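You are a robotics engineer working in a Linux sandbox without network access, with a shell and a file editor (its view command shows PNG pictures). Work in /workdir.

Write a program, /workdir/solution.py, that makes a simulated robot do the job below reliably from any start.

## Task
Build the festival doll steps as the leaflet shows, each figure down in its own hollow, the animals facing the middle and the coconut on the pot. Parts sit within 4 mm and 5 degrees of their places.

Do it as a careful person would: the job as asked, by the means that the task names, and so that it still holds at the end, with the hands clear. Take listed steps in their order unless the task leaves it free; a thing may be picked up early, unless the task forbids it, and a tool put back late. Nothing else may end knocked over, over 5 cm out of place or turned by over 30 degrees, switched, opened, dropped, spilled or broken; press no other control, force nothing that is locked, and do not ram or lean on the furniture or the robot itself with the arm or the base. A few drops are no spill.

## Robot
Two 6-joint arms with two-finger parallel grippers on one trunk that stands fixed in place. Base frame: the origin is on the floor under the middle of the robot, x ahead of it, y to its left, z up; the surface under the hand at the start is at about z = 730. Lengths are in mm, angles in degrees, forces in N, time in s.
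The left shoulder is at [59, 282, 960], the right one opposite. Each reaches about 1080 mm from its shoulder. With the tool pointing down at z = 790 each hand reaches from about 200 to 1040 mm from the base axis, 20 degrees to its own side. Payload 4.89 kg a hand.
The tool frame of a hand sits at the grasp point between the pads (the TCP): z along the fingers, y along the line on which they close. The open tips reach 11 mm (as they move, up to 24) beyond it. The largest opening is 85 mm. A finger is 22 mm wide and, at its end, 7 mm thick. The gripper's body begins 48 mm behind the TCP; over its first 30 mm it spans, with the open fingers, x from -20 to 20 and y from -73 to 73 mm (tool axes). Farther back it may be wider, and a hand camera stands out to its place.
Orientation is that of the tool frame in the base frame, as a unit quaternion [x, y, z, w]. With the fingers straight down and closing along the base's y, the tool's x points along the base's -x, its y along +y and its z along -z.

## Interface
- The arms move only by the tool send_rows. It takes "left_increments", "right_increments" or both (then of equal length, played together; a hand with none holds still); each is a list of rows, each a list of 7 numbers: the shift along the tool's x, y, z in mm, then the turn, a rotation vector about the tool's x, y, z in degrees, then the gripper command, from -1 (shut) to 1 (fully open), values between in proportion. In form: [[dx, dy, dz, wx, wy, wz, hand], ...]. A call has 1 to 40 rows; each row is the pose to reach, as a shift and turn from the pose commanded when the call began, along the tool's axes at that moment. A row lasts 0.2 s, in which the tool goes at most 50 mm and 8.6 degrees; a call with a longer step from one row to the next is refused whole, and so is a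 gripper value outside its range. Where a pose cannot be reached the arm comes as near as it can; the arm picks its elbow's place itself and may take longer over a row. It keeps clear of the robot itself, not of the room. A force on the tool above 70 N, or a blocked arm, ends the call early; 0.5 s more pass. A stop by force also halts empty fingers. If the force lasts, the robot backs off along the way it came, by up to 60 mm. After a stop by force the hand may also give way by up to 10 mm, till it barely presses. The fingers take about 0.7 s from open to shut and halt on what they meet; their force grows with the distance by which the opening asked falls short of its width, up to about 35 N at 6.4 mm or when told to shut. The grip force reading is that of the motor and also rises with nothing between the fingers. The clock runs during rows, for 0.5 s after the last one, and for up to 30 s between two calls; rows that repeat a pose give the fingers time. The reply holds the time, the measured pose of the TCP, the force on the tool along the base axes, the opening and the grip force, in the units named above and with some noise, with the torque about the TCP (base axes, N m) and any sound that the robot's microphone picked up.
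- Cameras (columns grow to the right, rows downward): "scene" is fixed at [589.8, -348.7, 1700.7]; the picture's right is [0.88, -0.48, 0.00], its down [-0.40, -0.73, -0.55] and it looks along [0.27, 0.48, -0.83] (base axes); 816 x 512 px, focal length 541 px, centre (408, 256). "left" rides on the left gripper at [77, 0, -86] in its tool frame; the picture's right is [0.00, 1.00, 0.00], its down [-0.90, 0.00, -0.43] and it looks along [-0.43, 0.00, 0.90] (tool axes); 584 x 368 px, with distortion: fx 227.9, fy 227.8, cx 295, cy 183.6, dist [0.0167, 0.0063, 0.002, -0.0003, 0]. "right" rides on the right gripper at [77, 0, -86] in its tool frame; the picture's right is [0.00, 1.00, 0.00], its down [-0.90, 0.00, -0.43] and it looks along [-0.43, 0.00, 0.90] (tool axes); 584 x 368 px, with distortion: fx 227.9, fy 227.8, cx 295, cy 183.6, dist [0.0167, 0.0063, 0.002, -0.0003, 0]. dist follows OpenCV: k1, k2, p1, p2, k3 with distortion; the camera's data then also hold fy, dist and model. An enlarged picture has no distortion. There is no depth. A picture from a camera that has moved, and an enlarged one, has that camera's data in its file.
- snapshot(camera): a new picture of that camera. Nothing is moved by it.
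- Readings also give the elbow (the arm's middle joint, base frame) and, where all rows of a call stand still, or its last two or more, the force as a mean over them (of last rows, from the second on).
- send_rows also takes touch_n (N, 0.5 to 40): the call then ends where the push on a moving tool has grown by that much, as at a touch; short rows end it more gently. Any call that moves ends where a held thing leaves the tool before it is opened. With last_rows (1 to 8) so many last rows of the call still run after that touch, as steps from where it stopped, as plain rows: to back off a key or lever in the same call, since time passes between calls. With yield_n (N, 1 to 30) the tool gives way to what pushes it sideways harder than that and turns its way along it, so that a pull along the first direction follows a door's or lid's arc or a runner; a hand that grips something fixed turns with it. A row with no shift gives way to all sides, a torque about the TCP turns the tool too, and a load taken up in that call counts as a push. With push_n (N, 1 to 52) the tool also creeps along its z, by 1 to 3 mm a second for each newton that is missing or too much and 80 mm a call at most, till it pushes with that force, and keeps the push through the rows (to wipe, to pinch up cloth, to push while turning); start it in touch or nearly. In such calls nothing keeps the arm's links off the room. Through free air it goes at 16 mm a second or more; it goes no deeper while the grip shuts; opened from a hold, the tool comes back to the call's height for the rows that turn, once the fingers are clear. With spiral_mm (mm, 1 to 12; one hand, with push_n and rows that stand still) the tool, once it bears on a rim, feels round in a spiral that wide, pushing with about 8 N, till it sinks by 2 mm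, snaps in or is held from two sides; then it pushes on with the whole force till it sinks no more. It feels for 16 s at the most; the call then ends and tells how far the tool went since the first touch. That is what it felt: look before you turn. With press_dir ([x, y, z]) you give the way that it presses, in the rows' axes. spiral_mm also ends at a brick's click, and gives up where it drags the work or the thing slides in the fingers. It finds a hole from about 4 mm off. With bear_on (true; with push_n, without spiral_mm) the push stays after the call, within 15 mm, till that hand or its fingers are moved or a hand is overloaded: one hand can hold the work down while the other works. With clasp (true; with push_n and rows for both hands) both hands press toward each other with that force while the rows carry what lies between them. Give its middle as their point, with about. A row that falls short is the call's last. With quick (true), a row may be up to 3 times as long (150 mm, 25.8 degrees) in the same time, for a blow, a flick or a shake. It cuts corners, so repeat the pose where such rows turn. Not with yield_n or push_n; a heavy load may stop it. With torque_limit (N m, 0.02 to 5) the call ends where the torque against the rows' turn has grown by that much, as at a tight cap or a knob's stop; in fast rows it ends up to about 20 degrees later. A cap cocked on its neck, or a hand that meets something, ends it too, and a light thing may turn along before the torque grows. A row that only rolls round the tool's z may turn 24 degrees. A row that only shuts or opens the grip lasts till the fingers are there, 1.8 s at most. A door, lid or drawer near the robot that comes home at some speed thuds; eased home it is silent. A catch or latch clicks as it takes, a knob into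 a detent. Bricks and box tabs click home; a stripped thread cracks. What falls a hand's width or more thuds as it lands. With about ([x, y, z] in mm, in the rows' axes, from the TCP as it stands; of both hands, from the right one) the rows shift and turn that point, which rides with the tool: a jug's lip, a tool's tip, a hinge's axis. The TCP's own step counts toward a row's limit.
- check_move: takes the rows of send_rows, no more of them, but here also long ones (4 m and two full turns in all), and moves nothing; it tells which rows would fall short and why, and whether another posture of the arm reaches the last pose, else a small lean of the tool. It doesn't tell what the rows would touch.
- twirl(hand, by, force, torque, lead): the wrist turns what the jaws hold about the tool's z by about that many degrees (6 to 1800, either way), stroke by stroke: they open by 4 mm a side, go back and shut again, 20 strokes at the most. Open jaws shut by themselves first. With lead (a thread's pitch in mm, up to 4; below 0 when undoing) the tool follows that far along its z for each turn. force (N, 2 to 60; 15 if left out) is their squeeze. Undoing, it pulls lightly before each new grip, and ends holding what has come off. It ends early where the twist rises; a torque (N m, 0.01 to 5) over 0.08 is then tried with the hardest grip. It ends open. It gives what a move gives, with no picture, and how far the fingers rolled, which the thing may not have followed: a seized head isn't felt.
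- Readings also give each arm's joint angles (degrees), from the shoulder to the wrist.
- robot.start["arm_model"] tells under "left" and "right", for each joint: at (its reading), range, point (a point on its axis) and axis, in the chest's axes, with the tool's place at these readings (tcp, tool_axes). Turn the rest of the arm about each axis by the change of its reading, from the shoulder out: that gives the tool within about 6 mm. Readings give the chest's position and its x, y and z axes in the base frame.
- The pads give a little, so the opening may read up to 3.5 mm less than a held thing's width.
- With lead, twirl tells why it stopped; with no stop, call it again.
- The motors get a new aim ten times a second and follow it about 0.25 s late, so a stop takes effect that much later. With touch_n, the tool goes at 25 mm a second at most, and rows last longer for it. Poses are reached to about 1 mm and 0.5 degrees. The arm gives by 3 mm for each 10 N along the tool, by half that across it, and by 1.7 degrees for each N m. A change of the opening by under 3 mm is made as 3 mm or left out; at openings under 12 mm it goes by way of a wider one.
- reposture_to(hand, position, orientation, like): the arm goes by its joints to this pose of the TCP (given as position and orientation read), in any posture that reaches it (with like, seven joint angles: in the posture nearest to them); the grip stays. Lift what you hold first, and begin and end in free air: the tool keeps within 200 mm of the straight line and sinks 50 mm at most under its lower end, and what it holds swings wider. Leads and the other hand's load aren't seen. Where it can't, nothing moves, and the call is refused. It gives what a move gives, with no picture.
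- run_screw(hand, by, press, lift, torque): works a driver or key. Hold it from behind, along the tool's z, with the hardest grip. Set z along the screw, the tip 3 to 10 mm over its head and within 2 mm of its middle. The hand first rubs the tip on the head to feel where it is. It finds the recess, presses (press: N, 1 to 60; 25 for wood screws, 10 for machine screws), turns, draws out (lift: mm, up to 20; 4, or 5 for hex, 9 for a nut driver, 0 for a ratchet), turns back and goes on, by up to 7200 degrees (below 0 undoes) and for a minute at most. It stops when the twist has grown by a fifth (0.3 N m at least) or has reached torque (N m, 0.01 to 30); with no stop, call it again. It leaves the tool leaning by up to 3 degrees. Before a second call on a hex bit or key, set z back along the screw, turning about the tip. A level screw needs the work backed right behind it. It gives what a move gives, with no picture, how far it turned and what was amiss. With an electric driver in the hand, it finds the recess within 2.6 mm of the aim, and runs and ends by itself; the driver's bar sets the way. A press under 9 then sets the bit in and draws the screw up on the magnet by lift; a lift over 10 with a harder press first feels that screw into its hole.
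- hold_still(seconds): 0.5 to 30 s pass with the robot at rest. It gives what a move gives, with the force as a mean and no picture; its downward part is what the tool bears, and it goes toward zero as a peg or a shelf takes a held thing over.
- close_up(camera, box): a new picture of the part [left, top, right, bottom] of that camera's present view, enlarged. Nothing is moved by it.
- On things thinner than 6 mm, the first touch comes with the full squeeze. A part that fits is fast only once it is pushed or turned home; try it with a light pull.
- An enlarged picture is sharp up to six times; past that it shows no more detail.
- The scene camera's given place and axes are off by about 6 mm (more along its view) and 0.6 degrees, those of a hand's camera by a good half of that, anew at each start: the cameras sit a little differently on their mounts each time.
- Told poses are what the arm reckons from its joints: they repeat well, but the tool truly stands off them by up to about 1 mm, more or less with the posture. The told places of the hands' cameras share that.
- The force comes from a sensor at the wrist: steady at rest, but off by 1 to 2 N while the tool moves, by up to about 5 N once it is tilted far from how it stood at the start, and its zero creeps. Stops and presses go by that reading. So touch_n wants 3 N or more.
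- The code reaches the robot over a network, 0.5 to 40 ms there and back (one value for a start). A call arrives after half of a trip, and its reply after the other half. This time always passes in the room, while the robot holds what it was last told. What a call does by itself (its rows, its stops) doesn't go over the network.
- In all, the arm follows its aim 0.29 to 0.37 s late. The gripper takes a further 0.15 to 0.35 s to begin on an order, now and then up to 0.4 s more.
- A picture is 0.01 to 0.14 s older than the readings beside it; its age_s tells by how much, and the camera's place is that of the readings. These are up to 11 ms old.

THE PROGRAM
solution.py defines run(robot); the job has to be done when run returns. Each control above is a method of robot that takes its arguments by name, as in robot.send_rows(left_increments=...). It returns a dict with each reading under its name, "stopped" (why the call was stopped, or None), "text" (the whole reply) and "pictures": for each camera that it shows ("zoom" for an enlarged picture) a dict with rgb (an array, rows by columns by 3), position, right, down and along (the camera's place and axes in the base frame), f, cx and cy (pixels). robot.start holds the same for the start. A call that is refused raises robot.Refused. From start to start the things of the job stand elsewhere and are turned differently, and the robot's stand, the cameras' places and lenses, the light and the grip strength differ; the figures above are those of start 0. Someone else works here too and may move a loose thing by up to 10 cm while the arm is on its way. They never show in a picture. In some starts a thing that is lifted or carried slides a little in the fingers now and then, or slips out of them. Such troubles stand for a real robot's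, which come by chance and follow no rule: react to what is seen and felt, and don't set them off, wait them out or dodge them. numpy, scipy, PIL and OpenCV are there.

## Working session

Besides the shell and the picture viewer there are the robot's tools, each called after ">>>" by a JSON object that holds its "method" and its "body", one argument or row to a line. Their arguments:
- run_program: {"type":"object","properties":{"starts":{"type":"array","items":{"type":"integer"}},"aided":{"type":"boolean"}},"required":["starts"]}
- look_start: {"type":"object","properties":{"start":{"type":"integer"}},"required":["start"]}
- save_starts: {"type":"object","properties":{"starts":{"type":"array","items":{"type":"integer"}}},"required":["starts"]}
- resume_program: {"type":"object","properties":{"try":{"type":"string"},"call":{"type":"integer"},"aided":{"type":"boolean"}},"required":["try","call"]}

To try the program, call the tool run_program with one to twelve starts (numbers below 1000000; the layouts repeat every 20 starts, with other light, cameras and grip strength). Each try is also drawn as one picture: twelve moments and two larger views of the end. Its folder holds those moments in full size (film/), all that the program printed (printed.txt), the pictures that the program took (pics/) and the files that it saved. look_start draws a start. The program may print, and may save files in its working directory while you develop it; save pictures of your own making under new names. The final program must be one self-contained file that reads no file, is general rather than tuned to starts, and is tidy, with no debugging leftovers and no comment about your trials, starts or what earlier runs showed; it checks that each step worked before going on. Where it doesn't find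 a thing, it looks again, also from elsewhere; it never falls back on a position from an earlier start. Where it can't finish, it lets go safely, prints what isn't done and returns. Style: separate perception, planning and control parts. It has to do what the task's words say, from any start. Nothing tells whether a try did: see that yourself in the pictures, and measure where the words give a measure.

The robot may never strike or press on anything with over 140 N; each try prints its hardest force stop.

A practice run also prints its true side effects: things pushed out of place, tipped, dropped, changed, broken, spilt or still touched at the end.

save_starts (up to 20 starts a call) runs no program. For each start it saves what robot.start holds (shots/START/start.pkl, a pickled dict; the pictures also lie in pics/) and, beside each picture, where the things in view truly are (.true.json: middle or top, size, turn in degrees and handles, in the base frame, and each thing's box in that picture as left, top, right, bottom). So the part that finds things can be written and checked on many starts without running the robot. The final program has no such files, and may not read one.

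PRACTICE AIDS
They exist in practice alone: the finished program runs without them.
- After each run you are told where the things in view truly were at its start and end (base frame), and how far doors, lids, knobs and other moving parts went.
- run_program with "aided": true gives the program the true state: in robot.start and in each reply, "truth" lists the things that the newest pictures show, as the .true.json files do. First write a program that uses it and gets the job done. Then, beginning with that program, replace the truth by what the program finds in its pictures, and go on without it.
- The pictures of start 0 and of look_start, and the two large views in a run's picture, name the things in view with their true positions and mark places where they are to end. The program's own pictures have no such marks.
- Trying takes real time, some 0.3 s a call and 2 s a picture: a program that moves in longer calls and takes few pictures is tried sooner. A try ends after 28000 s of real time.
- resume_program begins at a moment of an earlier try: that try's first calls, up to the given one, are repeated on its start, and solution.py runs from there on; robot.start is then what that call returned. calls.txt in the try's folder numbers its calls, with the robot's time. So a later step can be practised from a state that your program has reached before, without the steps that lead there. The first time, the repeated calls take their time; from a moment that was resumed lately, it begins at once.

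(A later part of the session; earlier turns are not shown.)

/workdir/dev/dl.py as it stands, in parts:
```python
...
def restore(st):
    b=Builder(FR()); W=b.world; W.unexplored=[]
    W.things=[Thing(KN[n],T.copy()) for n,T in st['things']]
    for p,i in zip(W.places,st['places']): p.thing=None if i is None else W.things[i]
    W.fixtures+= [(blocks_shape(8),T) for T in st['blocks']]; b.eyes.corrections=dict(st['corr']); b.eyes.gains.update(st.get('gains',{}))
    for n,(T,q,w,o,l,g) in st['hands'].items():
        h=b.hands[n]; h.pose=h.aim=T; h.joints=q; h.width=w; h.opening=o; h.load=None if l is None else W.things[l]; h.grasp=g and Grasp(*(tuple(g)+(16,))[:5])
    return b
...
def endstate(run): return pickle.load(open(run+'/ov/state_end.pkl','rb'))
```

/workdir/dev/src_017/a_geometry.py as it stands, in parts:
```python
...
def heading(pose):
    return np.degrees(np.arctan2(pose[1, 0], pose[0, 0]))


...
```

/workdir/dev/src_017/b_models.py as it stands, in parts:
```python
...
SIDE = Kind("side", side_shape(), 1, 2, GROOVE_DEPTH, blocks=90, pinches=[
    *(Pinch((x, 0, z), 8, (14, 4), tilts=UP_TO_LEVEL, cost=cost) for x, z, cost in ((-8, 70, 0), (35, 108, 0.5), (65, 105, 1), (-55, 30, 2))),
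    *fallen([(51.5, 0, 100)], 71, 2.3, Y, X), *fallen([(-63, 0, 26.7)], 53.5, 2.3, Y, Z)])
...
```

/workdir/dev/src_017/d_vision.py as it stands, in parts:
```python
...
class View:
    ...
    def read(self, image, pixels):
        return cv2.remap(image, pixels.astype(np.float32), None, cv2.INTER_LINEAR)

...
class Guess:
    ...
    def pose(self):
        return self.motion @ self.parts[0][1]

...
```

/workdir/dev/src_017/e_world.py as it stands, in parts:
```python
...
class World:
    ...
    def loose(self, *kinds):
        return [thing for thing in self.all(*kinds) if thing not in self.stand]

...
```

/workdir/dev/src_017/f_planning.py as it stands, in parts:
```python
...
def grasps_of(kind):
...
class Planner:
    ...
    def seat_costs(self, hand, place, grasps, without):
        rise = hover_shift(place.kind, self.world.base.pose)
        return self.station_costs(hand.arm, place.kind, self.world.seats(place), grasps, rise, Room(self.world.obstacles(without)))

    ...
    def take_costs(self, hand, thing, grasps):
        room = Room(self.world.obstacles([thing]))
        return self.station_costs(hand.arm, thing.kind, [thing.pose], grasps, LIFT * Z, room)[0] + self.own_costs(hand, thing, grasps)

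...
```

>>> {"method": "run_program", "body": {
  "starts": [40,41,42,43,44,45,46,47,48,49],
  "aided": true
}}

```text
start 40: the program ran to its end; ended at 142 s after 49 calls; force stops 0; side effects: none; picture: runs/017_start40/film.png
truly, at the start (base frame, mm): grooved stand base middle [839.0, 234.0, 739.0], turned -87.0 degrees; stepped side middle [911.0, 527.0, 805.0], turned -88.0 degrees; stepped side middle [950.0, 529.0, 805.0], turned -88.0 degrees; patterned apron middle [872.0, 526.0, 752.0], turned -88.0 degrees; painted arch middle [986.0, -69.0, 795.0], turned -82.0 degrees; stand tread middle [674.0, 517.0, 743.0], turned -88.0 degrees; stand tread middle [748.0, 521.0, 743.0], turned -88.0 degrees; stand tread middle [822.0, 524.0, 743.0], turned -88.0 degrees; toy parrot middle [894.0, -81.0, 764.0], turned 8.0 degrees; toy pot middle [731.0, -164.0, 756.0], turned -82.0 degrees; toy parrot middle [789.0, 26.0, 764.0], turned 8.0 degrees; toy elephant middle [822.0, -212.0, 761.0], turned -172.0 degrees; toy tower middle [888.0, -21.0, 767.0], turned -82.0 degrees; toy elephant middle [705.0, 14.0, 761.0], turned -172.0 degrees; toy cow middle [809.0, -93.0, 765.0], turned 8.0 degrees; toy drum middle [715.0, -45.0, 761.0], turned -82.0 degrees
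truly, at the end (base frame, mm): grooved stand base middle [796.0, 232.0, 739.0], turned -87.0 degrees; stepped side middle [911.0, 527.0, 805.0], turned -88.0 degrees; stepped side middle [950.0, 529.0, 805.0], turned -88.0 degrees; patterned apron middle [872.0, 526.0, 752.0], turned -88.0 degrees; painted arch middle [986.0, -69.0, 795.0], turned -82.0 degrees; stand tread middle [674.0, 517.0, 743.0], turned -88.0 degrees; stand tread middle [748.0, 521.0, 743.0], turned -88.0 degrees; stand tread middle [822.0, 524.0, 743.0], turned -88.0 degrees; toy parrot middle [894.0, -81.0, 764.0], turned 8.0 degrees; toy pot middle [731.0, -164.0, 756.0], turned -82.0 degrees; toy parrot middle [789.0, 26.0, 764.0], turned 8.0 degrees; toy elephant middle [822.0, -212.0, 761.0], turned -172.0 degrees; toy tower middle [888.0, -21.0, 767.0], turned -82.0 degrees; toy elephant middle [705.0, 14.0, 761.0], turned -172.0 degrees; toy cow middle [809.0, -93.0, 765.0], turned 8.0 degrees; toy drum middle [715.0, -45.0, 761.0], turned -82.0 degrees
left side: no side can be taken
left side: no side can be taken
left side: no side can be taken
left side: no side can be taken
left side: no side can be taken
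left side: no side can be taken
left side: no side can be taken
left side: no side can be taken
left side: no side can be taken
left side: no side can be taken
left side: no side can be taken
left side: no side can be taken
left side: no side can be taken
left side: no side can be taken
left side: no side can be taken
left side: no side can be taken
left side: no side can be taken
left side: no side can be taken
left side: no side can be taken
Not done: left side, right side, arch, apron, low tread, middle tread, top tread, pot, left parrot, right parrot, coconut, tower, left elephant, right elephant, drum, left cow, right cow, basket, left lamp, right lamp
sim 142 cpu 75 wall 826 calls 49 pics 24 MB 306

start 41: the program ran to its end; ended at 833 s after 359 calls; force stops 0; side effects: none; picture: runs/017_start41/film.png
truly, at the start (base frame, mm): grooved stand base middle [852.0, 210.0, 739.0], turned -89.0 degrees; stepped side middle [904.0, 505.0, 805.0], turned -87.0 degrees; stepped side middle [943.0, 507.0, 805.0], turned -87.0 degrees; patterned apron middle [865.0, 503.0, 752.0], turned -87.0 degrees; painted arch middle [961.0, -83.0, 795.0], turned -87.0 degrees; stand tread middle [668.0, 493.0, 743.0], turned -87.0 degrees; stand tread middle [742.0, 497.0, 743.0], turned -87.0 degrees; stand tread middle [815.0, 501.0, 743.0], turned -87.0 degrees; toy parrot middle [869.0, -87.0, 764.0], turned 3.0 degrees; toy pot middle [699.0, -155.0, 756.0], turned -87.0 degrees; toy parrot middle [774.0, 29.0, 764.0], turned 3.0 degrees; toy elephant middle [785.0, -211.0, 761.0], turned -177.0 degrees; toy tower middle [869.0, -27.0, 767.0], turned -87.0 degrees; toy elephant middle [689.0, 25.0, 761.0], turned -177.0 degrees; toy cow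 middle [783.0, -91.0, 765.0], turned 3.0 degrees; toy drum middle [694.0, -35.0, 761.0], turned -87.0 degrees
truly, at the end (base frame, mm): grooved stand base middle [852.0, 209.0, 739.0], turned -89.0 degrees; stepped side middle [875.0, 308.0, 802.0], turned 1.0 degrees; stepped side middle [879.0, 112.0, 802.0], turned 1.0 degrees; patterned apron middle [800.0, 207.0, 763.0], turned -89.0 degrees; painted arch middle [951.0, 211.0, 889.0], turned -89.0 degrees; stand tread middle [814.0, 208.0, 783.0], turned -89.0 degrees; stand tread middle [866.0, 209.0, 823.0], turned -89.0 degrees; stand tread middle [918.0, 211.0, 863.0], turned -89.0 degrees; toy parrot middle [918.0, 273.0, 889.0], turned -91.0 degrees; toy pot middle [918.0, 211.0, 881.0], turned -86.0 degrees; toy parrot middle [919.0, 148.0, 889.0], turned 93.0 degrees; toy elephant middle [865.0, 268.0, 846.0], turned -88.0 degrees; toy tower middle [865.0, 209.0, 852.0], turned -90.0 degrees; toy elephant middle [867.0, 150.0, 846.0], turned 90.0 degrees; toy cow middle [812.0, 266.0, 810.0], turned -88.0 degrees; toy drum middle [814.0, 208.0, 806.0], turned -96.0 degrees
right side: the side is not where it was
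The doll steps are built.
sim 833 cpu 264 wall 4344 calls 359 pics 149 MB 366

start 42: the program ran to its end; ended at 748 s after 341 calls; force stops 0; side effects: none; picture: runs/017_start42/film.png
truly, at the start (base frame, mm): grooved stand base middle [855.0, 229.0, 739.0], turned -80.0 degrees; stepped side middle [906.0, 537.0, 805.0], turned -90.0 degrees; stepped side middle [945.0, 537.0, 805.0], turned -90.0 degrees; patterned apron middle [867.0, 537.0, 752.0], turned -90.0 degrees; painted arch middle [972.0, -101.0, 795.0], turned -91.0 degrees; stand tread middle [669.0, 536.0, 743.0], turned -90.0 degrees; stand tread middle [743.0, 536.0, 743.0], turned -90.0 degrees; stand tread middle [817.0, 536.0, 743.0], turned -90.0 degrees; toy parrot middle [880.0, -99.0, 764.0], turned -1.0 degrees; toy pot middle [706.0, -156.0, 756.0], turned -91.0 degrees; toy parrot middle [793.0, 22.0, 764.0], turned -1.0 degrees; toy elephant middle [788.0, -218.0, 761.0], turned 179.0 degrees; toy tower middle [883.0, -39.0, 767.0], turned -91.0 degrees; toy elephant middle [708.0, 24.0, 761.0], turned 179.0 degrees; toy cow middle [794.0, -98.0, 765.0], turned -1.0 degrees; toy drum middle [708.0, -36.0, 761.0], turned -91.0 degrees
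truly, at the end (base frame, mm): grooved stand base middle [856.0, 229.0, 739.0], turned -80.0 degrees; stepped side middle [863.0, 330.0, 802.0], turned 10.0 degrees; stepped side middle [897.0, 137.0, 802.0], turned 10.0 degrees; patterned apron middle [804.0, 220.0, 763.0], turned -80.0 degrees; painted arch middle [953.0, 247.0, 889.0], turned -80.0 degrees; stand tread middle [817.0, 223.0, 783.0], turned -80.0 degrees; stand tread middle [869.0, 232.0, 823.0], turned -80.0 degrees; stand tread middle [920.0, 241.0, 863.0], turned -80.0 degrees; toy parrot middle [909.0, 303.0, 889.0], turned -80.0 degrees; toy pot middle [920.0, 241.0, 881.0], turned -93.0 degrees; toy parrot middle [930.0, 180.0, 889.0], turned 102.0 degrees; toy elephant middle [859.0, 289.0, 846.0], turned -79.0 degrees; toy tower middle [869.0, 232.0, 852.0], turned -80.0 degrees; toy elephant middle [880.0, 174.0, 846.0], turned 99.0 degrees; toy cow middle [827.0, 166.0, 810.0], turned 100.0 degrees; toy drum middle [818.0, 223.0, 806.0], turned -98.0 degrees
The doll steps are built.
sim 748 cpu 227 wall 4131 calls 341 pics 144 MB 366

start 43: the program ran to its end; ended at 457 s after 180 calls; force stops 0; side effects: none; picture: runs/017_start43/film.png
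truly, at the start (base frame, mm): grooved stand base middle [858.0, 236.0, 739.0], turned -91.0 degrees; stepped side middle [898.0, 518.0, 805.0], turned -89.0 degrees; stepped side middle [937.0, 518.0, 805.0], turned -89.0 degrees; patterned apron middle [859.0, 517.0, 752.0], turned -89.0 degrees; painted arch middle [950.0, -93.0, 795.0], turned -93.0 degrees; stand tread middle [661.0, 514.0, 743.0], turned -89.0 degrees; stand tread middle [735.0, 515.0, 743.0], turned -89.0 degrees; stand tread middle [809.0, 516.0, 743.0], turned -89.0 degrees; toy parrot middle [858.0, -87.0, 764.0], turned -3.0 degrees; toy pot middle [682.0, -137.0, 756.0], turned -93.0 degrees; toy parrot middle [776.0, 38.0, 764.0], turned -3.0 degrees; toy elephant middle [762.0, -202.0, 761.0], turned 177.0 degrees; toy tower middle [864.0, -27.0, 767.0], turned -93.0 degrees; toy elephant middle [691.0, 43.0, 761.0], turned 177.0 degrees; toy cow middle [773.0, -82.0, 765.0], turned -3.0 degrees; toy drum middle [689.0, -17.0, 761.0], turned -93.0 degrees
truly, at the end (base frame, mm): grooved stand base middle [834.0, 237.0, 739.0], turned -91.0 degrees; stepped side middle [861.0, 334.0, 802.0], turned -1.0 degrees; stepped side middle [856.0, 138.0, 802.0], turned -1.0 degrees; patterned apron middle [782.0, 238.0, 763.0], turned -92.0 degrees; painted arch middle [932.0, 234.0, 889.0], turned -92.0 degrees; stand tread middle [796.0, 238.0, 783.0], turned -91.0 degrees; stand tread middle [737.0, 567.0, 743.0], turned 150.0 degrees; stand tread middle [848.0, 236.0, 823.0], turned -92.0 degrees; toy parrot middle [858.0, -87.0, 764.0], turned -3.0 degrees; toy pot middle [682.0, -137.0, 756.0], turned -93.0 degrees; toy parrot middle [776.0, 38.0, 764.0], turned -3.0 degrees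; toy elephant middle [762.0, -202.0, 761.0], turned 177.0 degrees; toy tower middle [864.0, -27.0, 767.0], turned -93.0 degrees; toy elephant middle [691.0, 43.0, 761.0], turned 177.0 degrees; toy cow middle [773.0, -82.0, 765.0], turned -3.0 degrees; toy drum middle [689.0, -17.0, 761.0], turned -93.0 degrees
top tread: the tread slipped out of the fingers
top tread: the left arm has no free way
top tread: the left arm has no free way
top tread: the left arm has no free way
top tread: the left arm has no free way
top tread: the left arm has no free way
top tread: the left arm has no free way
top tread: the left arm has no free way
top tread: the left arm has no free way
top tread: the left arm has no free way
top tread: the left arm has no free way
top tread: the left arm has no free way
top tread: the left arm has no free way
top tread: the left arm has no free way
top tread: the left arm has no free way
top tread: the left arm has no free way
top tread: the left arm has no free way
Not done: top tread, pot, left parrot, right parrot, coconut, tower, left elephant, right elephant, drum, left cow, right cow, basket, left lamp, right lamp
sim 457 cpu 237 wall 2832 calls 180 pics 74 MB 362

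start 44: the program ran to its end; ended at 868 s after 373 calls; force stops 0; side effects: none; picture: runs/017_start44/film.png
truly, at the start (base frame, mm): grooved stand base middle [837.0, 223.0, 739.0], turned -86.0 degrees; stepped side middle [917.0, 510.0, 805.0], turned -95.0 degrees; stepped side middle [956.0, 507.0, 805.0], turned -95.0 degrees; patterned apron middle [878.0, 514.0, 752.0], turned -95.0 degrees; painted arch middle [990.0, -114.0, 795.0], turned -98.0 degrees; stand tread middle [681.0, 531.0, 743.0], turned -95.0 degrees; stand tread middle [754.0, 525.0, 743.0], turned -95.0 degrees; stand tread middle [828.0, 518.0, 743.0], turned -95.0 degrees; toy parrot middle [899.0, -102.0, 764.0], turned -8.0 degrees; toy pot middle [719.0, -139.0, 756.0], turned -98.0 degrees; toy parrot middle [825.0, 29.0, 764.0], turned -8.0 degrees; toy elephant middle [794.0, -209.0, 761.0], turned 172.0 degrees; toy tower middle [908.0, -43.0, 767.0], turned -98.0 degrees; toy elephant middle [741.0, 40.0, 761.0], turned 172.0 degrees; toy cow middle [813.0, -91.0, 765.0], turned -8.0 degrees; toy drum middle [735.0, -20.0, 761.0], turned -98.0 degrees
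truly, at the end (base frame, mm): grooved stand base middle [837.0, 223.0, 739.0], turned -86.0 degrees; stepped side middle [855.0, 322.0, 802.0], turned 4.0 degrees; stepped side middle [868.0, 126.0, 802.0], turned 4.0 degrees; patterned apron middle [784.0, 218.0, 763.0], turned -86.0 degrees; painted arch middle [935.0, 229.0, 889.0], turned -86.0 degrees; stand tread middle [799.0, 220.0, 783.0], turned -86.0 degrees; stand tread middle [902.0, 227.0, 863.0], turned -86.0 degrees; stand tread middle [851.0, 223.0, 823.0], turned -86.0 degrees; toy parrot middle [898.0, 290.0, 889.0], turned -86.0 degrees; toy pot middle [902.0, 227.0, 881.0], turned -77.0 degrees; toy parrot middle [906.0, 165.0, 889.0], turned 96.0 degrees; toy elephant middle [846.0, 281.0, 846.0], turned -85.0 degrees; toy tower middle [851.0, 223.0, 852.0], turned -86.0 degrees; toy elephant middle [855.0, 165.0, 846.0], turned 93.0 degrees; toy cow middle [794.0, 277.0, 810.0], turned -86.0 degrees; toy drum middle [800.0, 220.0, 806.0], turned -86.0 degrees
middle tread: the tread slipped out of the fingers
The doll steps are built.
sim 868 cpu 284 wall 4573 calls 373 pics 154 MB 366

start 45: the program ran to its end; ended at 814 s after 361 calls; force stops 0; side effects: none; picture: runs/017_start45/film.png
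truly, at the start (base frame, mm): grooved stand base middle [794.0, 228.0, 739.0], turned -88.0 degrees; stepped side middle [909.0, 540.0, 805.0], turned -94.0 degrees; stepped side middle [947.0, 537.0, 805.0], turned -94.0 degrees; patterned apron middle [870.0, 543.0, 752.0], turned -94.0 degrees; painted arch middle [950.0, -71.0, 795.0], turned -87.0 degrees; stand tread middle [672.0, 557.0, 743.0], turned -94.0 degrees; stand tread middle [746.0, 552.0, 743.0], turned -94.0 degrees; stand tread middle [820.0, 546.0, 743.0], turned -94.0 degrees; toy parrot middle [858.0, -76.0, 764.0], turned 3.0 degrees; toy pot middle [688.0, -144.0, 756.0], turned -87.0 degrees; toy parrot middle [762.0, 40.0, 764.0], turned 3.0 degrees; toy elephant middle [774.0, -200.0, 761.0], turned -177.0 degrees; toy tower middle [857.0, -16.0, 767.0], turned -87.0 degrees; toy elephant middle [677.0, 35.0, 761.0], turned -177.0 degrees; toy cow middle [772.0, -80.0, 765.0], turned 3.0 degrees; toy drum middle [682.0, -25.0, 761.0], turned -87.0 degrees
truly, at the end (base frame, mm): grooved stand base middle [795.0, 230.0, 739.0], turned -89.0 degrees; stepped side middle [818.0, 328.0, 802.0], turned 1.0 degrees; stepped side middle [822.0, 132.0, 802.0], turned 1.0 degrees; patterned apron middle [743.0, 228.0, 763.0], turned -89.0 degrees; painted arch middle [894.0, 232.0, 889.0], turned -89.0 degrees; stand tread middle [757.0, 229.0, 783.0], turned -89.0 degrees; stand tread middle [861.0, 231.0, 863.0], turned -89.0 degrees; stand tread middle [809.0, 230.0, 823.0], turned -89.0 degrees; toy parrot middle [859.0, 292.0, 889.0], turned -87.0 degrees; toy pot middle [861.0, 231.0, 881.0], turned -90.0 degrees; toy parrot middle [862.0, 168.0, 889.0], turned 92.0 degrees;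 toy elephant middle [807.0, 288.0, 846.0], turned -87.0 degrees; toy tower middle [808.0, 230.0, 852.0], turned -88.0 degrees; toy elephant middle [811.0, 172.0, 846.0], turned 90.0 degrees; toy cow middle [758.0, 171.0, 810.0], turned 92.0 degrees; toy drum middle [758.0, 230.0, 806.0], turned -91.0 degrees
The doll steps are built.
sim 814 cpu 266 wall 4390 calls 361 pics 154 MB 371

start 46: the program ran to its end; ended at 882 s after 364 calls; force stops 0; side effects: none; picture: runs/017_start46/film.png
truly, at the start (base frame, mm): grooved stand base middle [819.0, 222.0, 739.0], turned -90.0 degrees; stepped side middle [902.0, 529.0, 805.0], turned -94.0 degrees; stepped side middle [940.0, 526.0, 805.0], turned -94.0 degrees; patterned apron middle [863.0, 532.0, 752.0], turned -94.0 degrees; painted arch middle [973.0, -72.0, 795.0], turned -79.0 degrees; stand tread middle [665.0, 546.0, 743.0], turned -94.0 degrees; stand tread middle [739.0, 541.0, 743.0], turned -94.0 degrees; stand tread middle [813.0, 536.0, 743.0], turned -94.0 degrees; toy parrot middle [882.0, -89.0, 764.0], turned 11.0 degrees; toy pot middle [724.0, -181.0, 756.0], turned -79.0 degrees; toy parrot middle [771.0, 11.0, 764.0], turned 11.0 degrees; toy elephant middle [817.0, -224.0, 761.0], turned -169.0 degrees; toy tower middle [873.0, -30.0, 767.0], turned -79.0 degrees; toy elephant middle [688.0, -5.0, 761.0], turned -169.0 degrees; toy cow middle [798.0, -106.0, 765.0], turned 11.0 degrees; toy drum middle [701.0, -63.0, 761.0], turned -79.0 degrees
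truly, at the end (base frame, mm): grooved stand base middle [819.0, 222.0, 739.0], turned -90.0 degrees; stepped side middle [843.0, 320.0, 802.0], turned 0.0 degrees; stepped side middle [844.0, 124.0, 802.0], turned 0.0 degrees; patterned apron middle [766.0, 221.0, 763.0], turned -90.0 degrees; painted arch middle [918.0, 222.0, 889.0], turned -90.0 degrees; stand tread middle [781.0, 222.0, 783.0], turned -90.0 degrees; stand tread middle [884.0, 221.0, 863.0], turned -90.0 degrees; stand tread middle [832.0, 221.0, 823.0], turned -90.0 degrees; toy parrot middle [885.0, 284.0, 889.0], turned -89.0 degrees; toy pot middle [883.0, 221.0, 881.0], turned -86.0 degrees; toy parrot middle [883.0, 159.0, 889.0], turned 92.0 degrees; toy elephant middle [832.0, 280.0, 846.0], turned -89.0 degrees; toy tower middle [832.0, 221.0, 852.0], turned -90.0 degrees; toy elephant middle [832.0, 163.0, 846.0], turned 89.0 degrees; toy cow middle [781.0, 163.0, 810.0], turned 90.0 degrees; toy drum middle [782.0, 221.0, 806.0], turned -81.0 degrees
top tread: the tread slipped out of the fingers
The doll steps are built.
sim 882 cpu 306 wall 5002 calls 364 pics 154 MB 367

start 47: the program ran to its end; ended at 807 s after 364 calls; force stops 0; side effects: none; picture: runs/017_start47/film.png
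truly, at the start (base frame, mm): grooved stand base middle [807.0, 231.0, 739.0], turned -92.0 degrees; stepped side middle [912.0, 549.0, 805.0], turned -94.0 degrees; stepped side middle [951.0, 546.0, 805.0], turned -94.0 degrees; patterned apron middle [873.0, 552.0, 752.0], turned -94.0 degrees; painted arch middle [953.0, -112.0, 795.0], turned -93.0 degrees; stand tread middle [675.0, 568.0, 743.0], turned -94.0 degrees; stand tread middle [749.0, 562.0, 743.0], turned -94.0 degrees; stand tread middle [823.0, 556.0, 743.0], turned -94.0 degrees; toy parrot middle [861.0, -107.0, 764.0], turned -3.0 degrees; toy pot middle [685.0, -157.0, 756.0], turned -93.0 degrees; toy parrot middle [778.0, 18.0, 764.0], turned -3.0 degrees; toy elephant middle [765.0, -222.0, 761.0], turned 177.0 degrees; toy tower middle [867.0, -47.0, 767.0], turned -93.0 degrees; toy elephant middle [693.0, 22.0, 761.0], turned 177.0 degrees; toy cow middle [775.0, -102.0, 765.0], turned -3.0 degrees; toy drum middle [692.0, -38.0, 761.0], turned -93.0 degrees
truly, at the end (base frame, mm): grooved stand base middle [807.0, 231.0, 739.0], turned -92.0 degrees; stepped side middle [834.0, 328.0, 802.0], turned -2.0 degrees; stepped side middle [828.0, 132.0, 802.0], turned -2.0 degrees; patterned apron middle [754.0, 232.0, 763.0], turned -92.0 degrees; painted arch middle [905.0, 228.0, 889.0], turned -92.0 degrees; stand tread middle [767.0, 232.0, 783.0], turned -92.0 degrees; stand tread middle [871.0, 228.0, 863.0], turned -92.0 degrees; stand tread middle [819.0, 230.0, 823.0], turned -92.0 degrees; toy parrot middle [869.0, 165.0, 889.0], turned 90.0 degrees; toy pot middle [871.0, 228.0, 881.0], turned -73.0 degrees; toy parrot middle [872.0, 289.0, 889.0], turned -92.0 degrees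; toy elephant middle [820.0, 289.0, 846.0], turned -90.0 degrees; toy tower middle [819.0, 230.0, 852.0], turned -91.0 degrees; toy elephant middle [818.0, 173.0, 846.0], turned 87.0 degrees; toy cow middle [769.0, 290.0, 810.0], turned -93.0 degrees; toy drum middle [767.0, 231.0, 806.0], turned -101.0 degrees
The doll steps are built.
sim 807 cpu 251 wall 4710 calls 364 pics 154 MB 369

start 48: the program ran to its end; ended at 1786 s after 376 calls; force stops 0; side effects: none; picture: runs/017_start48/film.png
truly, at the start (base frame, mm): grooved stand base middle [849.0, 217.0, 739.0], turned -93.0 degrees; stepped side middle [903.0, 509.0, 805.0], turned -87.0 degrees; stepped side middle [942.0, 511.0, 805.0], turned -87.0 degrees; patterned apron middle [864.0, 507.0, 752.0], turned -87.0 degrees; painted arch middle [959.0, -93.0, 795.0], turned -91.0 degrees; stand tread middle [666.0, 498.0, 743.0], turned -87.0 degrees; stand tread middle [740.0, 502.0, 743.0], turned -87.0 degrees; stand tread middle [814.0, 505.0, 743.0], turned -87.0 degrees; toy parrot middle [867.0, -91.0, 764.0], turned -1.0 degrees; toy pot middle [693.0, -149.0, 756.0], turned -91.0 degrees; toy parrot middle [778.0, 30.0, 764.0], turned -1.0 degrees; toy elephant middle [775.0, -210.0, 761.0], turned 179.0 degrees; toy tower middle [870.0, -31.0, 767.0], turned -91.0 degrees; toy elephant middle [694.0, 31.0, 761.0], turned 179.0 degrees; toy cow middle [781.0, -90.0, 765.0], turned -1.0 degrees; toy drum middle [695.0, -29.0, 761.0], turned -91.0 degrees
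truly, at the end (base frame, mm): grooved stand base middle [772.0, 228.0, 739.0], turned -92.0 degrees; stepped side middle [799.0, 325.0, 802.0], turned -2.0 degrees; stepped side middle [942.0, 511.0, 805.0], turned -87.0 degrees; patterned apron middle [864.0, 507.0, 752.0], turned -87.0 degrees; painted arch middle [959.0, -93.0, 795.0], turned -91.0 degrees; stand tread middle [667.0, 498.0, 743.0], turned -87.0 degrees; stand tread middle [740.0, 502.0, 743.0], turned -87.0 degrees; stand tread middle [814.0, 505.0, 743.0], turned -87.0 degrees; toy parrot middle [867.0, -91.0, 764.0], turned -1.0 degrees; toy pot middle [693.0, -149.0, 756.0], turned -91.0 degrees; toy parrot middle [778.0, 30.0, 764.0], turned -1.0 degrees; toy elephant middle [775.0, -210.0, 761.0], turned 179.0 degrees; toy tower middle [870.0, -31.0, 767.0], turned -91.0 degrees; toy elephant middle [694.0, 31.0, 761.0], turned 179.0 degrees; toy cow middle [781.0, -90.0, 765.0], turned -1.0 degrees; toy drum middle [695.0, -29.0, 761.0], turned -91.0 degrees
left side: the base was not gripped
left side: the base is not where it was
left side: the side did not stay in its place
Not done: left side, right side, arch, apron, low tread, middle tread, top tread, pot, left parrot, right parrot, coconut, tower, left elephant, right elephant, drum, left cow, right cow, basket, left lamp, right lamp
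sim 1786 cpu 1054 wall 7212 calls 376 pics 161 MB 386

start 49: the program ran to its end; ended at 803 s after 352 calls; force stops 0; side effects: none; picture: runs/017_start49/film.png
truly, at the start (base frame, mm): grooved stand base middle [863.0, 226.0, 739.0], turned -93.0 degrees; stepped side middle [917.0, 530.0, 805.0], turned -98.0 degrees; stepped side middle [955.0, 525.0, 805.0], turned -98.0 degrees; patterned apron middle [878.0, 536.0, 752.0], turned -98.0 degrees; painted arch middle [956.0, -70.0, 795.0], turned -85.0 degrees; stand tread middle [682.0, 562.0, 743.0], turned -98.0 degrees; stand tread middle [755.0, 552.0, 743.0], turned -98.0 degrees; stand tread middle [828.0, 542.0, 743.0], turned -98.0 degrees; toy parrot middle [865.0, -78.0, 764.0], turned 5.0 degrees; toy pot middle [697.0, -153.0, 756.0], turned -85.0 degrees; toy parrot middle [765.0, 34.0, 764.0], turned 5.0 degrees; toy elephant middle [785.0, -205.0, 761.0], turned -175.0 degrees; toy tower middle [862.0, -18.0, 767.0], turned -85.0 degrees; toy elephant middle [680.0, 27.0, 761.0], turned -175.0 degrees; toy cow middle [779.0, -85.0, 765.0], turned 5.0 degrees; toy drum middle [687.0, -33.0, 761.0], turned -85.0 degrees
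truly, at the end (base frame, mm): grooved stand base middle [820.0, 230.0, 739.0], turned -93.0 degrees; stepped side middle [851.0, 326.0, 802.0], turned -3.0 degrees; stepped side middle [839.0, 130.0, 802.0], turned -3.0 degrees; patterned apron middle [768.0, 232.0, 763.0], turned -94.0 degrees; painted arch middle [919.0, 224.0, 889.0], turned -93.0 degrees; stand tread middle [782.0, 232.0, 783.0], turned -93.0 degrees; stand tread middle [885.0, 225.0, 863.0], turned -93.0 degrees; stand tread middle [834.0, 229.0, 823.0], turned -94.0 degrees; toy parrot middle [889.0, 288.0, 889.0], turned -92.0 degrees; toy pot middle [885.0, 226.0, 881.0], turned -61.0 degrees; toy parrot middle [881.0, 163.0, 889.0], turned 89.0 degrees; toy elephant middle [837.0, 287.0, 846.0], turned -93.0 degrees; toy tower middle [834.0, 228.0, 852.0], turned -94.0 degrees; toy elephant middle [830.0, 171.0, 846.0], turned 85.0 degrees; toy cow middle [784.0, 290.0, 810.0], turned -94.0 degrees; toy drum middle [782.0, 232.0, 806.0], turned -89.0 degrees
left parrot: the parrot is not where it was
The doll steps are built.
sim 803 cpu 253 wall 4560 calls 352 pics 151 MB 376
```

```bash
cd /workdir && python3 dev/st.py 017 | cut -c1-700
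```

```text
017_start40 @Lside Lside:c46:!no_side_can_be_taken Lside:c46:!no_side_can_be_taken Lside:c46:!no_side_can_be_taken Lside:c46:!no_side_can_be_taken Lside:c46:!no_side_can_be_taken Lside:c46:!no_side_can_be_taken Lside:c46:!no_side_can_be_taken Lside:c46:!no_side_can_be_taken Lside:c46:!no_side_can_be_taken Lside:c46:!no_side_can_be_taken Lside:c46:!no_side_can_be_taken Lside:c46:!no_side_can_be_taken Lside:c46:!no_side_can_be_taken Lside:c46:!no_side_can_be_taken Lside:c46:!no_side_can_be_taken Lside:c46:!no_side_can_be_taken Lside:c46:!no_side_can_be_taken Lside:c46:!no_side_can_be_taken Lside:c46:!no_side_can_be_taken
017_start41 @Rlamp Rside:c56:!side_is_not_where_it_was arch:HO arch:m1(4mm 1d) apron:m1(4mm 1d) coconut:m2(5mm 2d)
017_start42 @Rlamp arch:HO arch:m2(5mm 3d) coconut:m2(4mm 4d)
017_start43 @top_tread arch:HO arch:m1(5mm 1d) top_tread:c153:!tread_slipped_out_of_fingers top_tread:HO top_tread:c173:!left_arm_has_no_free_way top_tread:HO top_tread:c173:!left_arm_has_no_free_way top_tread:HO top_tread:c173:!left_arm_has_no_free_way top_tread:HO top_tread:c173:!left_arm_has_no_free_way top_tread:HO top_tread:c173:!left_arm_has_no_free_way top_tread:HO top_tread:c173:!left_arm_has_no_free_way top_tread:HO top_tread:c173:!left_arm_has_no_free_way top_tread:HO top_tread:c173:!left_arm_has_no_free_way top_tread:HO top_tread:c173:!left_arm_has_no_free_way top_tread:HO top_tread:c173:!left_arm_has_no_free_way top_tread:HO top_tread:c173:!left_arm_has_no_free_way top_tread:HO t
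017_start44 @Rlamp arch:HO middle_tread:m2(5mm 1d) middle_tread:c140:!tread_slipped_out_of_fingers Rparrot:SD coconut:m2(4mm 2d) Llamp:m1(3mm 0d) Llamp:m2(0mm 0d)
017_start45 @Rlamp Lside:m2(3mm 2d) Lside:m3(2mm 2d) Rside:m2(10mm 1d) Rparrot:m1(4mm 3d) Rparrot:m2(2mm 1d) coconut:m1(1mm 4d) coconut:m2(4mm 4d) Lelephant:m1(6mm 2d) Lelephant:m2(1mm 0d) Rcow:m2(1mm 1d)
017_start46 @Rlamp Lside:m1(18mm 3d) top_tread:c134:!tread_slipped_out_of_fingers Rparrot:m1(3mm 1d) Rparrot:m2(2mm 2d) coconut:m1(4mm 2d) coconut:m2(0mm 1d) coconut:m3(3mm 1d) coconut:m4(4mm 2d)
017_start47 @Rlamp Lside:m2(1mm 0d) Rside:m2(2mm 1d) apron:m2(4mm 3d) coconut:m2(6mm 2d) drum:m2(1mm 1d) Rcow:m2(2mm 3d) Rlamp:m2(1mm 1d)
017_start48 @Lside Lside:c44:!base_was_not_gripped Lside:m1(3mm 0d) Lside:c54:!base_is_not_where_it_was Lside:m2(11mm 1d) Lside:c67:!side_did_not_stay_in_its_place c81:[side] c86:[side] c97:[side] c102:[side] c104:[side] c107:[side] c121:[side] c126:[side] c128:[side] c131:[side] c145:[side] c159:[side] c164:[side] c166:[side] c169:[side] c174:[side] c176:[side] c189:[side] c194:[side] c196:[side] c199:[side] c213:[side] c218:[side] c220:[side] c223:[side] c237:[side] c242:[side] c244:[side] c247:[side] c261:[side] c275:[side] c280:[side] c282:[side] c285:[side] c290:[side] c292:[side] c305:[side] c310:[side] c312:[side] c315:[side] c320:[side] c322:[side] c335:[side] c340:[side] c342:[side]
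017_start49 @Rlamp Lparrot:c165:!parrot_is_not_where_it_was
```

```bash
cd /workdir && tail -n 45 runs/017_start40/log.txt | head -n 28 | cut -c1-180; cat dev/dl.py
```

```text
  70.1 c38   discover cow (807.3 -91.9 740.0 y8.0 l0.6) 0.52 true[ 0.1 -1.1 -2. ]y8.0
  70.1 c38   discover coconut (739.3 -222.5 740.7 y147.1 l0.2) 0.52 
  70.1 c38   discover parrot (790.8 27.3 739.8 y10.3 l0.9) 0.52 true[ 0.1 -0.6 -1.9]y8.0
  70.1 c38   discover drum (715.0 -44.3 741.0 y-82.7 l0.2) 0.51 true[ 0.  -0.6 -3.1]y-82.0
  70.1 c38   discover cow (904.7 -139.1 739.7 y8.0 l0.8) 0.51 
  70.1 c38   discover elephant (823.3 -211.1 739.9 y-172.9 l0.1) 0.50 true[ 0.4 -0.8 -2. ]y-172.0
  70.1 c38   discover tower (888.4 -20.0 740.1 y8.7 l0.9) 0.46 true[-0.1 -0.7 -2.6]y-82.0
  70.1 c38   discover basket (880.2 39.4 740.5 y58.8 l0.7) 0.46 
  70.1 c38   discover elephant (706.5 15.8 739.4 y-171.6 l0.2) 0.50 true[ 0.1 -1.5 -1.5]y-172.0
  70.1 c38  ==== FILL left side cpu52
  70.1 c38   draw_base_near
  70.1 c38    reach left base (744 259 767 t0 a52) w 31.6 g0.0
 103.1 c39     travel left 2 (744 259 803 t0 a118) e86 err0.7
 103.1 c40     look 23 left f295
 103.1 c40     locate base True 0.71 [0.8 -1.0 -1.3 -0.2 -0.2 -0.1] (839.2 233.4 730.5 y3.1 l0.3) true[-0.2  0.5 -0.5]y-87.0
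 103.1 c41     look 24 left f233
 103.1 c41     gone [] 
 106.7 c42     slide left True {'touch_n': 6} err [0.1 0.1 0.3 -0.1 -0.2 -0.0] F [-0.3, 0.5, 0.3] w47.2
 108.4 c43     close True w32.0/31.6 [-0.6, 1.2, 0.0]
 110.9 c44    slide left True  err [0.7 0.4 0.1 -0.1 -0.4 0.1] F [2.6, 0.5, -0.1] w32.0
 114.3 c46    slide left True {'rest': 1} err [-0.2 0.1 0.1 -0.2 0.0 0.1] F [-0.3, 0.5, -0.7] w37.4
 114.3 c46   TROUBLE advance no side can be taken
 114.3 c46   TROUBLE advance no side can be taken
 114.3 c46   TROUBLE advance no side can be taken
 114.3 c46   TROUBLE advance no side can be taken
 114.3 c46   TROUBLE advance no side can be taken
 114.3 c46   TROUBLE advance no side can be taken
 114.3 c46   TROUBLE advance no side can be taken
import glob,pickle,time,sys,os
for f in sorted(glob.glob('src/*.py')):
    if f[4]<=os.environ.get('UPTO','z'): exec(compile(open(f).read(),f,'exec'))
sys.path.insert(0,'dev'); from mont import mont
np.set_printoptions(suppress=True,linewidth=200,precision=2)
STARTS=[0,1,3,5,8,10,15,18]
def data(s): return pickle.load(open(sorted(glob.glob(f'runs/0[01][09]_start{s}/data.pkl'))[-1],'rb'))
def camof(k): return 'scene' if k.startswith('scene') else 'right' if k in('wideR','figs','figs0','figs1','figsB') or k.startswith('cr') else 'left'
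def mkview(D,k,C=None):
    p=D[k]; c=camof(k); parts=[]
    for h,q in zip(('left','right'),p['q']):
        A=Arm(h); parts.append((gripper(85,h!=c),A.tool(q)[0]))
        if h!=c: parts.append((A.solids(q),np.eye(4)))
    return View(c,p,(C or {}).get(c,np.eye(4)),parts)
def draw(v,items,z=1,others=()):
    im=cv2.resize(np.clip(v.rgb[...,::-1]*(230/np.percentile(v.rgb.max(2),97)),0,255).astype('u1'),None,fx=z,fy=z,interpolation=cv2.INTER_CUBIC)
    for k,(s,T) in enumerate(items):
        i,_=s.seen_edges(carry(inverse(T),v.eye)); P=carry(T,s.edge_points[i]); P=P[v.shows(P,[x for j,x in enumerate(items) if j!=k]+list(others))]
        for u in (v.project(P)+.5)*z: im[int(u[1]),int(u[0])]=(255,0,255); im[int(u[1]),int(u[0])-1]=(255,255,255)
    return im
SH={}
def shp(n):
    if n not in SH: SH[n]=tray_shape(270) if n=='trayL' else tray_shape(300) if n=='trayR' else globals()[n+'_shape']()
    return SH[n]
def layout(tr):
    g=lambda n:sorted([x for x in tr if n in x['name']],key=lambda x:x['centre'][0])
    P=lambda t,z,d=90:shift(*t['centre'][:2],z)@turn(Z,t['yaw']+d)
    L=[('base',P(g('base')[0],730))]+[('tread',P(t,738)) for t in g('tread')]+[('side',P(t,738,0)) for t in g('side')]+[('apron',P(g('apron')[0],738)),('arch',P(g('arch')[0],738))]
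    t=g('tread'); a=np.array(t[2]['centre'])-t[0]['centre']; F=shift(*t[2]['centre'][:2],730)@turn(Z,t[2]['yaw']+90); L.append(('trayL',F@shift(-11.5,-2,0)))
    A=L[7][1]; L.append(('trayR',A@shift(-140.5,0,-8)))
    for x,row in((-265,'elephant drum lamp pot coconut'),(-180,'parrot - cow lamp elephant'),(-90.5,'basket tower parrot cow -')):
        for y,n in zip((120,60,0,-60,-120),row.split()):
            if n!='-': L.append((n,A@shift(x,y,0)@turn(Z,180 if n=='elephant' else 30 if n=='basket' else 0)))
    return L
KN={k.name:k for k in globals().values() if isinstance(k,Kind)} if False else {k.name:k for k in list(globals().values()) if type(k).__name__=='Kind'}
class FR:
    class Refused(Exception): pass
    def __init__(s): s.start=pickle.load(open('shots/0/start.pkl','rb'))
def restore(st):
    b=Builder(FR()); W=b.world; W.unexplored=[]
    W.things=[Thing(KN[n],T.copy()) for n,T in st['things']]
    for p,i in zip(W.places,st['places']): p.thing=None if i is None else W.things[i]
    W.fixtures+= [(blocks_shape(8),T) for T in st['blocks']]; b.eyes.corrections=dict(st['corr']); b.eyes.gains.update(st.get('gains',{}))
    for n,(T,q,w,o,l,g) in st['hands'].items():
        h=b.hands[n]; h.pose=h.aim=T; h.joints=q; h.width=w; h.opening=o; h.load=None if l is None else W.things[l]; h.grasp=g and Grasp(*(tuple(g)+(16,))[:5])
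    return b
def rv(run,n,corr=None,gains=None):
    d=pickle.load(open(f'{run}/ov/{n:03d}.pkl','rb')); st=d['state']; c=d['camera']; T=d['told']
    parts=[(gripper(round(h[2])+1,k!=c),h[0]) for k,h in st['hands'].items()]+[(Arm(k).solids(h[1]),np.eye(4)) for k,h in st['hands'].items() if k!=c]
    v=View(c,dict(rgb=d['rgb'],right=T[:3,0],down=T[:3,1],along=T[:3,2],position=T[:3,3],f=d['f'],cx=d['c'][0]+.5,cy=d['c'][1]+.5),(corr or st['corr'])[c],(gains or st.get('gains') or {}).get(c,np.ones(3)),parts); v.state=st
    return v
def looks(run): return [(int(l.split()[3]),l.split()[4]) for l in open(run+'/log.txt') if ' look ' in l]
def endstate(run): return pickle.load(open(run+'/ov/state_end.pkl','rb'))
```

```bash
cd /workdir && grep -E "discover|calib|MISSING" runs/017_start40/log.txt | cut -c1-150 | head -n 20; cat > dev/t46.py <<'E'
exec(open('dev/dl.py').read())
b=restore(endstate('runs/017_start40')); W,P=b.world,b.planner
for t in W.loose(SIDE):
    print(t.pose[:3,3],heading(t.pose))
    for h in b.hands.values():
        g=grasps_of(SIDE); c=P.take_costs(h,t,g); s=P.seat_costs(h,W.places[0],g,[t]).min(0)
        print(h.name,np.isfinite(c).sum(),np.isfinite(s).sum(),np.isfinite(c+s).sum(), c.min())
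E
python3 dev/t46.py
```

```text
   2.3 c2    discover base (843.2 228.9 727.7 y3.2 l0.2) 0.79 true[-4.2  5.1  2.3]y-87.0
   2.3 c3    discover leaflet (1067.1 426.8 730.0 y-170.8 l0.0) 0.40 
  20.9 c11   calib left True [ 1.68 -0.78 -5.49  0.28  0.2   0.08] [0.95 1.   1.05] (839.3 233.3 730.3 y3.2 l0.1)
  28.1 c14   discover tray of boards (810.3 522.5 730.0 y2.4 l0.1) 0.74 
  34.1 c18   discover tread (748.4 520.5 737.6 y-177.6 l0.2) 0.81 true[-0.4  0.5 -0.1]y-88.0
  34.1 c18   discover tread (822.6 523.6 737.7 y2.4 l0.6) 0.79 true[-0.5  0.4 -0.2]y-88.0
  34.1 c18   discover tread (674.5 517.3 738.0 y-177.6 l0.2) 0.76 true[-0.5 -0.3 -0.5]y-88.0
  34.1 c18   discover side (912.1 527.4 737.0 y-87.6 l0.3) 0.65 true[-0.8 -0.4  1.2]y-88.0
  34.1 c18   discover side (950.1 528.8 737.4 y-87.8 l0.0) 0.59 true[-0.1  0.2  0.9]y-88.0
  34.1 c18   discover apron (873.2 525.8 736.6 y2.4 l0.2) 0.50 true[-1.2  0.3  0.9]y-88.0
  57.6 c26   calib right True [-0.24  5.6  -4.01 -0.03  0.07  0.03] [0.88 1.   1.07] (838.4 234.5 731.8 y3.2 l0.1)
  63.7 c28   discover tray of figures (847.1 -86.1 730.5 y-172.2 l0.1) 0.60 
  70.1 c38   discover pot (730.9 -163.0 739.8 y148.0 l0.1) 0.70 true[ 0.  -1.  -2.3]y-82.0
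  70.1 c38   discover lamp (815.1 -151.3 740.2 y48.1 l0.2) 0.70 
  70.1 c38   discover arch (985.4 -67.9 740.5 y7.7 l0.2) 0.66 true[ 0.8 -1.2 -3. ]y-82.0
  70.1 c38   discover lamp (723.0 -103.6 740.1 y20.8 l0.2) 0.61 
  70.1 c38   discover parrot (896.5 -79.5 739.9 y9.2 l0.9) 0.53 true[-0.4 -0.8 -1.9]y8.0
  70.1 c38   discover cow (807.3 -91.9 740.0 y8.0 l0.6) 0.52 true[ 0.1 -1.1 -2. ]y8.0
  70.1 c38   discover coconut (739.3 -222.5 740.7 y147.1 l0.2) 0.52 
  70.1 c38   discover parrot (790.8 27.3 739.8 y10.3 l0.9) 0.52 true[ 0.1 -0.6 -1.9]y8.0
[912.15 527.35 737.03] -87.59776505747399
left 0 53 0 inf
right 0 0 0 inf
[950.11 528.8  737.35] -87.84695702154391
left 0 51 0 inf
right 0 0 0 inf
```

```bash
cd /workdir && awk '/FILL left side/{f=1} f' runs/017_start48/log.txt | head -n 90 | cut -c1-190
```

```text
  68.8 c38  ==== FILL left side cpu50
  68.8 c38   draw_base_near
  68.8 c38    reach left base (758 252 766 t0 a-154) w 31.6 g0.0
 101.9 c39     travel left 2 (758 252 802 t0 a179) e83 err0.1
 101.9 c40     look 23 left f280
 101.9 c40     locate base True 0.49 [-20.9 8.8 0.6 -0.1 -0.0 1.0] (827.4 226.0 730.8 y-2.1 l0.1) 
 101.9 c41     look 24 left f233
 101.9 c41     gone [] 
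 106.4 c42     slide left False {'touch_n': 6} err [0.1 -0.0 2.5 0.1 0.1 -0.3] F [0.3, 0.4, 1.4] w47.3
 108.7 c44     slide left True  err [-0.4 -0.4 -0.2 0.1 0.1 -0.3] F [0.5, 0.5, -1.2] w47.3
 108.7 c44     TROUBLE reach_for the base was not gripped
 108.7 c44   draw_base_near
 108.7 c44   reach left side (903 518 817 t10 a-84) w 8 g0.1
 117.3 c45    travel left 3 (903 527 868 t10 a-85) e44 err0.3
 117.3 c46    look 25 left f246
 117.3 c46    locate side True 0.46 [-0.3 -0.2 0.8 0.0 0.1 -0.2] (904.2 508.1 737.4 y-87.6 l0.4) true[-0.7  0.8  0.9]y-87.0
 117.3 c47    look 26 left f233
 117.3 c47    gone [] 
 121.8 c48    slide left True {'touch_n': 6} err [0.3 0.1 -0.4 0.1 -0.0 0.3] F [-1.1, 0.3, -0.1] w20.4
 123.2 c49    close True w8.2/8.0 [-2.1, -0.2, 0.0]
 124.7 c50   slide left True  err [0.2 -0.0 0.2 0.2 0.0 -0.2] F [-0.6, -0.7, -0.9] w8.2
 124.7 c50   put
 129.6 c51    travel left 3 (846 335 841 t10 a-5) e76 err0.6
 132.3 c52    travel right 2 (653 51 1036 t35 a45) e92 err0.8
 132.3 c53    look 27 left f233
 132.3 c54    look 28 right f658
 132.3 c54    inhand True 0.55 [-4.1 0.1 -0.5 -0.1 0.4 0.2]
 132.3 c54    measure [1, 0] 0.59 0.25 held [-3.1 -0.1 -0.1 -0.2 0.2 0.1] seat [-2.4 0.5 -0.5 -0.2 0.1 -0.1] off [-0.7 10.4 25.8 -0.1 0.1 -0.1]
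 132.3 c54    TROUBLE put the base is not where it was
 132.3 c54   search
 136.3 c55    travel right 2 (714 134 1042 t13 a39) e46 err0.7
 136.3 c56    look 29 right f372
 139.3 c57    travel right 2 (825 31 1012 t23 a91) e34 err0.7
 139.3 c58    look 30 right f556
 139.3 c58    discover base (769.4 224.1 737.6 y-2.2 l0.5) 0.39 true[ 2.6  3.9 -7.6]y-92.0
 139.3 c58    gone [] 
 139.3 c58   put
 143.8 c59    travel left 2 (790 333 847 t10 a-5) e87 err0.2
 146.4 c60    travel right 2 (602 43 1042 t35 a47) e100 err0.8
 146.4 c61    look 31 left f233
 146.4 c62    look 32 right f664
 146.4 c62    inhand True 0.45 [-5.2 0.4 11.3 0.1 -0.6 -0.0]
 146.4 c62    measure [1, 1] 0.41 0.61 held [-4.8 -0.7 10.1 -0.7 -0.1 0.1] seat [-5.9 3.7 6.2 0.4 0.2 0.1] off [1.1 6.7 28.9 -0.9 -0.2 -0.1]
 152.0 c63    slide left True {'touch_n': 9} err [0.2 0.0 1.9 -0.0 -0.3 0.2] F [-0.6, 0.2, 4.9] w8.2
 152.0 c63    insert True
 155.2 c65    slide left True {'rest': 1} err [0.0 -0.2 0.3 -0.0 -0.4 0.2] F [-0.2, 0.6, 0.4] w14.3
 155.2 c66    look 33 left f233
 155.2 c67    look 34 right f700
 155.2 c67    seated left side False 0.26 seat [0.5 -0.7 0.6 -0.3 0.1 -0.1] off [2.2 1.9 -5.0 0.6 -0.9 0.3] true[ 5.6 -0.7 -8.4]y-2.0
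 155.2 c67    TROUBLE put the side did not stay in its place
 155.2 c67   search
 159.9 c68    travel right 2 (480 -440 1031 t0 a-116) e116 err0.9
 162.0 c69    travel left 2 (719 336 1003 t5 a-5) e86 err0.2
 162.0 c70    look 35 left f379
 165.0 c71    travel left 2 (706 245 986 t15 a42) e90 err0.5
 165.0 c72    look 36 left f323
 165.0 c72    gone [] 
 165.0 c72    discover side (690.9 296.3 844.8 y66.8 l117.8) 0.35 
 165.0 c72    examine
 182.6 c73     travel left 2 (620 259 973 t20 a-16) e115 err0.6
 182.6 c74     look 37 left f382
 186.0 c75     travel left 2 (643 180 973 t20 a48) e97 err0.5
 186.0 c76     look 38 left f281
 191.0 c77     travel left 2 (681 313 973 t20 a-81) e96 err0.8
 191.0 c78     look 39 left f292
 199.9 c80     travel left 2 (711 232 990 t0 a-98) e80 err0.4
 199.9 c81     look 40 left f365
 199.9 c81     MISSING ['side']
 199.9 c81   search
 228.1 c83    travel left 2 (622 258 1003 t5 a-17) e100 err0.5
 228.1 c84    look 41 left f338
 231.2 c85    travel left 2 (594 170 986 t15 a34) e103 err0.8
 231.2 c86    look 42 left f326
 231.2 c86    gone [] 
 231.2 c86    MISSING ['side']
 250.4 c87    travel left 2 (637 366 975 t20 a-66) e107 err0.5
 250.4 c88    look 43 left f348
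 250.4 c88    gone [] 
 250.4 c88    discover side (762.3 205.2 849.0 y58.6 l120.6) 0.32 
 250.4 c88    examine
 265.4 c89     travel left 2 (730 190 974 t20 a-19) e94 err0.4
 265.4 c90     look 44 left f450
 268.6 c91     travel left 2 (749 109 975 t20 a45) e72 err0.6
 268.6 c92     look 45 left f376
 273.6 c93     travel left 2 (795 242 975 t20 a-84) e71 err0.5
 273.6 c94     look 46 left f308
 282.3 c96     travel left 2 (819 159 991 t0 a-100) e49 err0.7
 282.3 c97     look 47 left f326
 282.3 c97     MISSING ['side']
 282.3 c97   search
```

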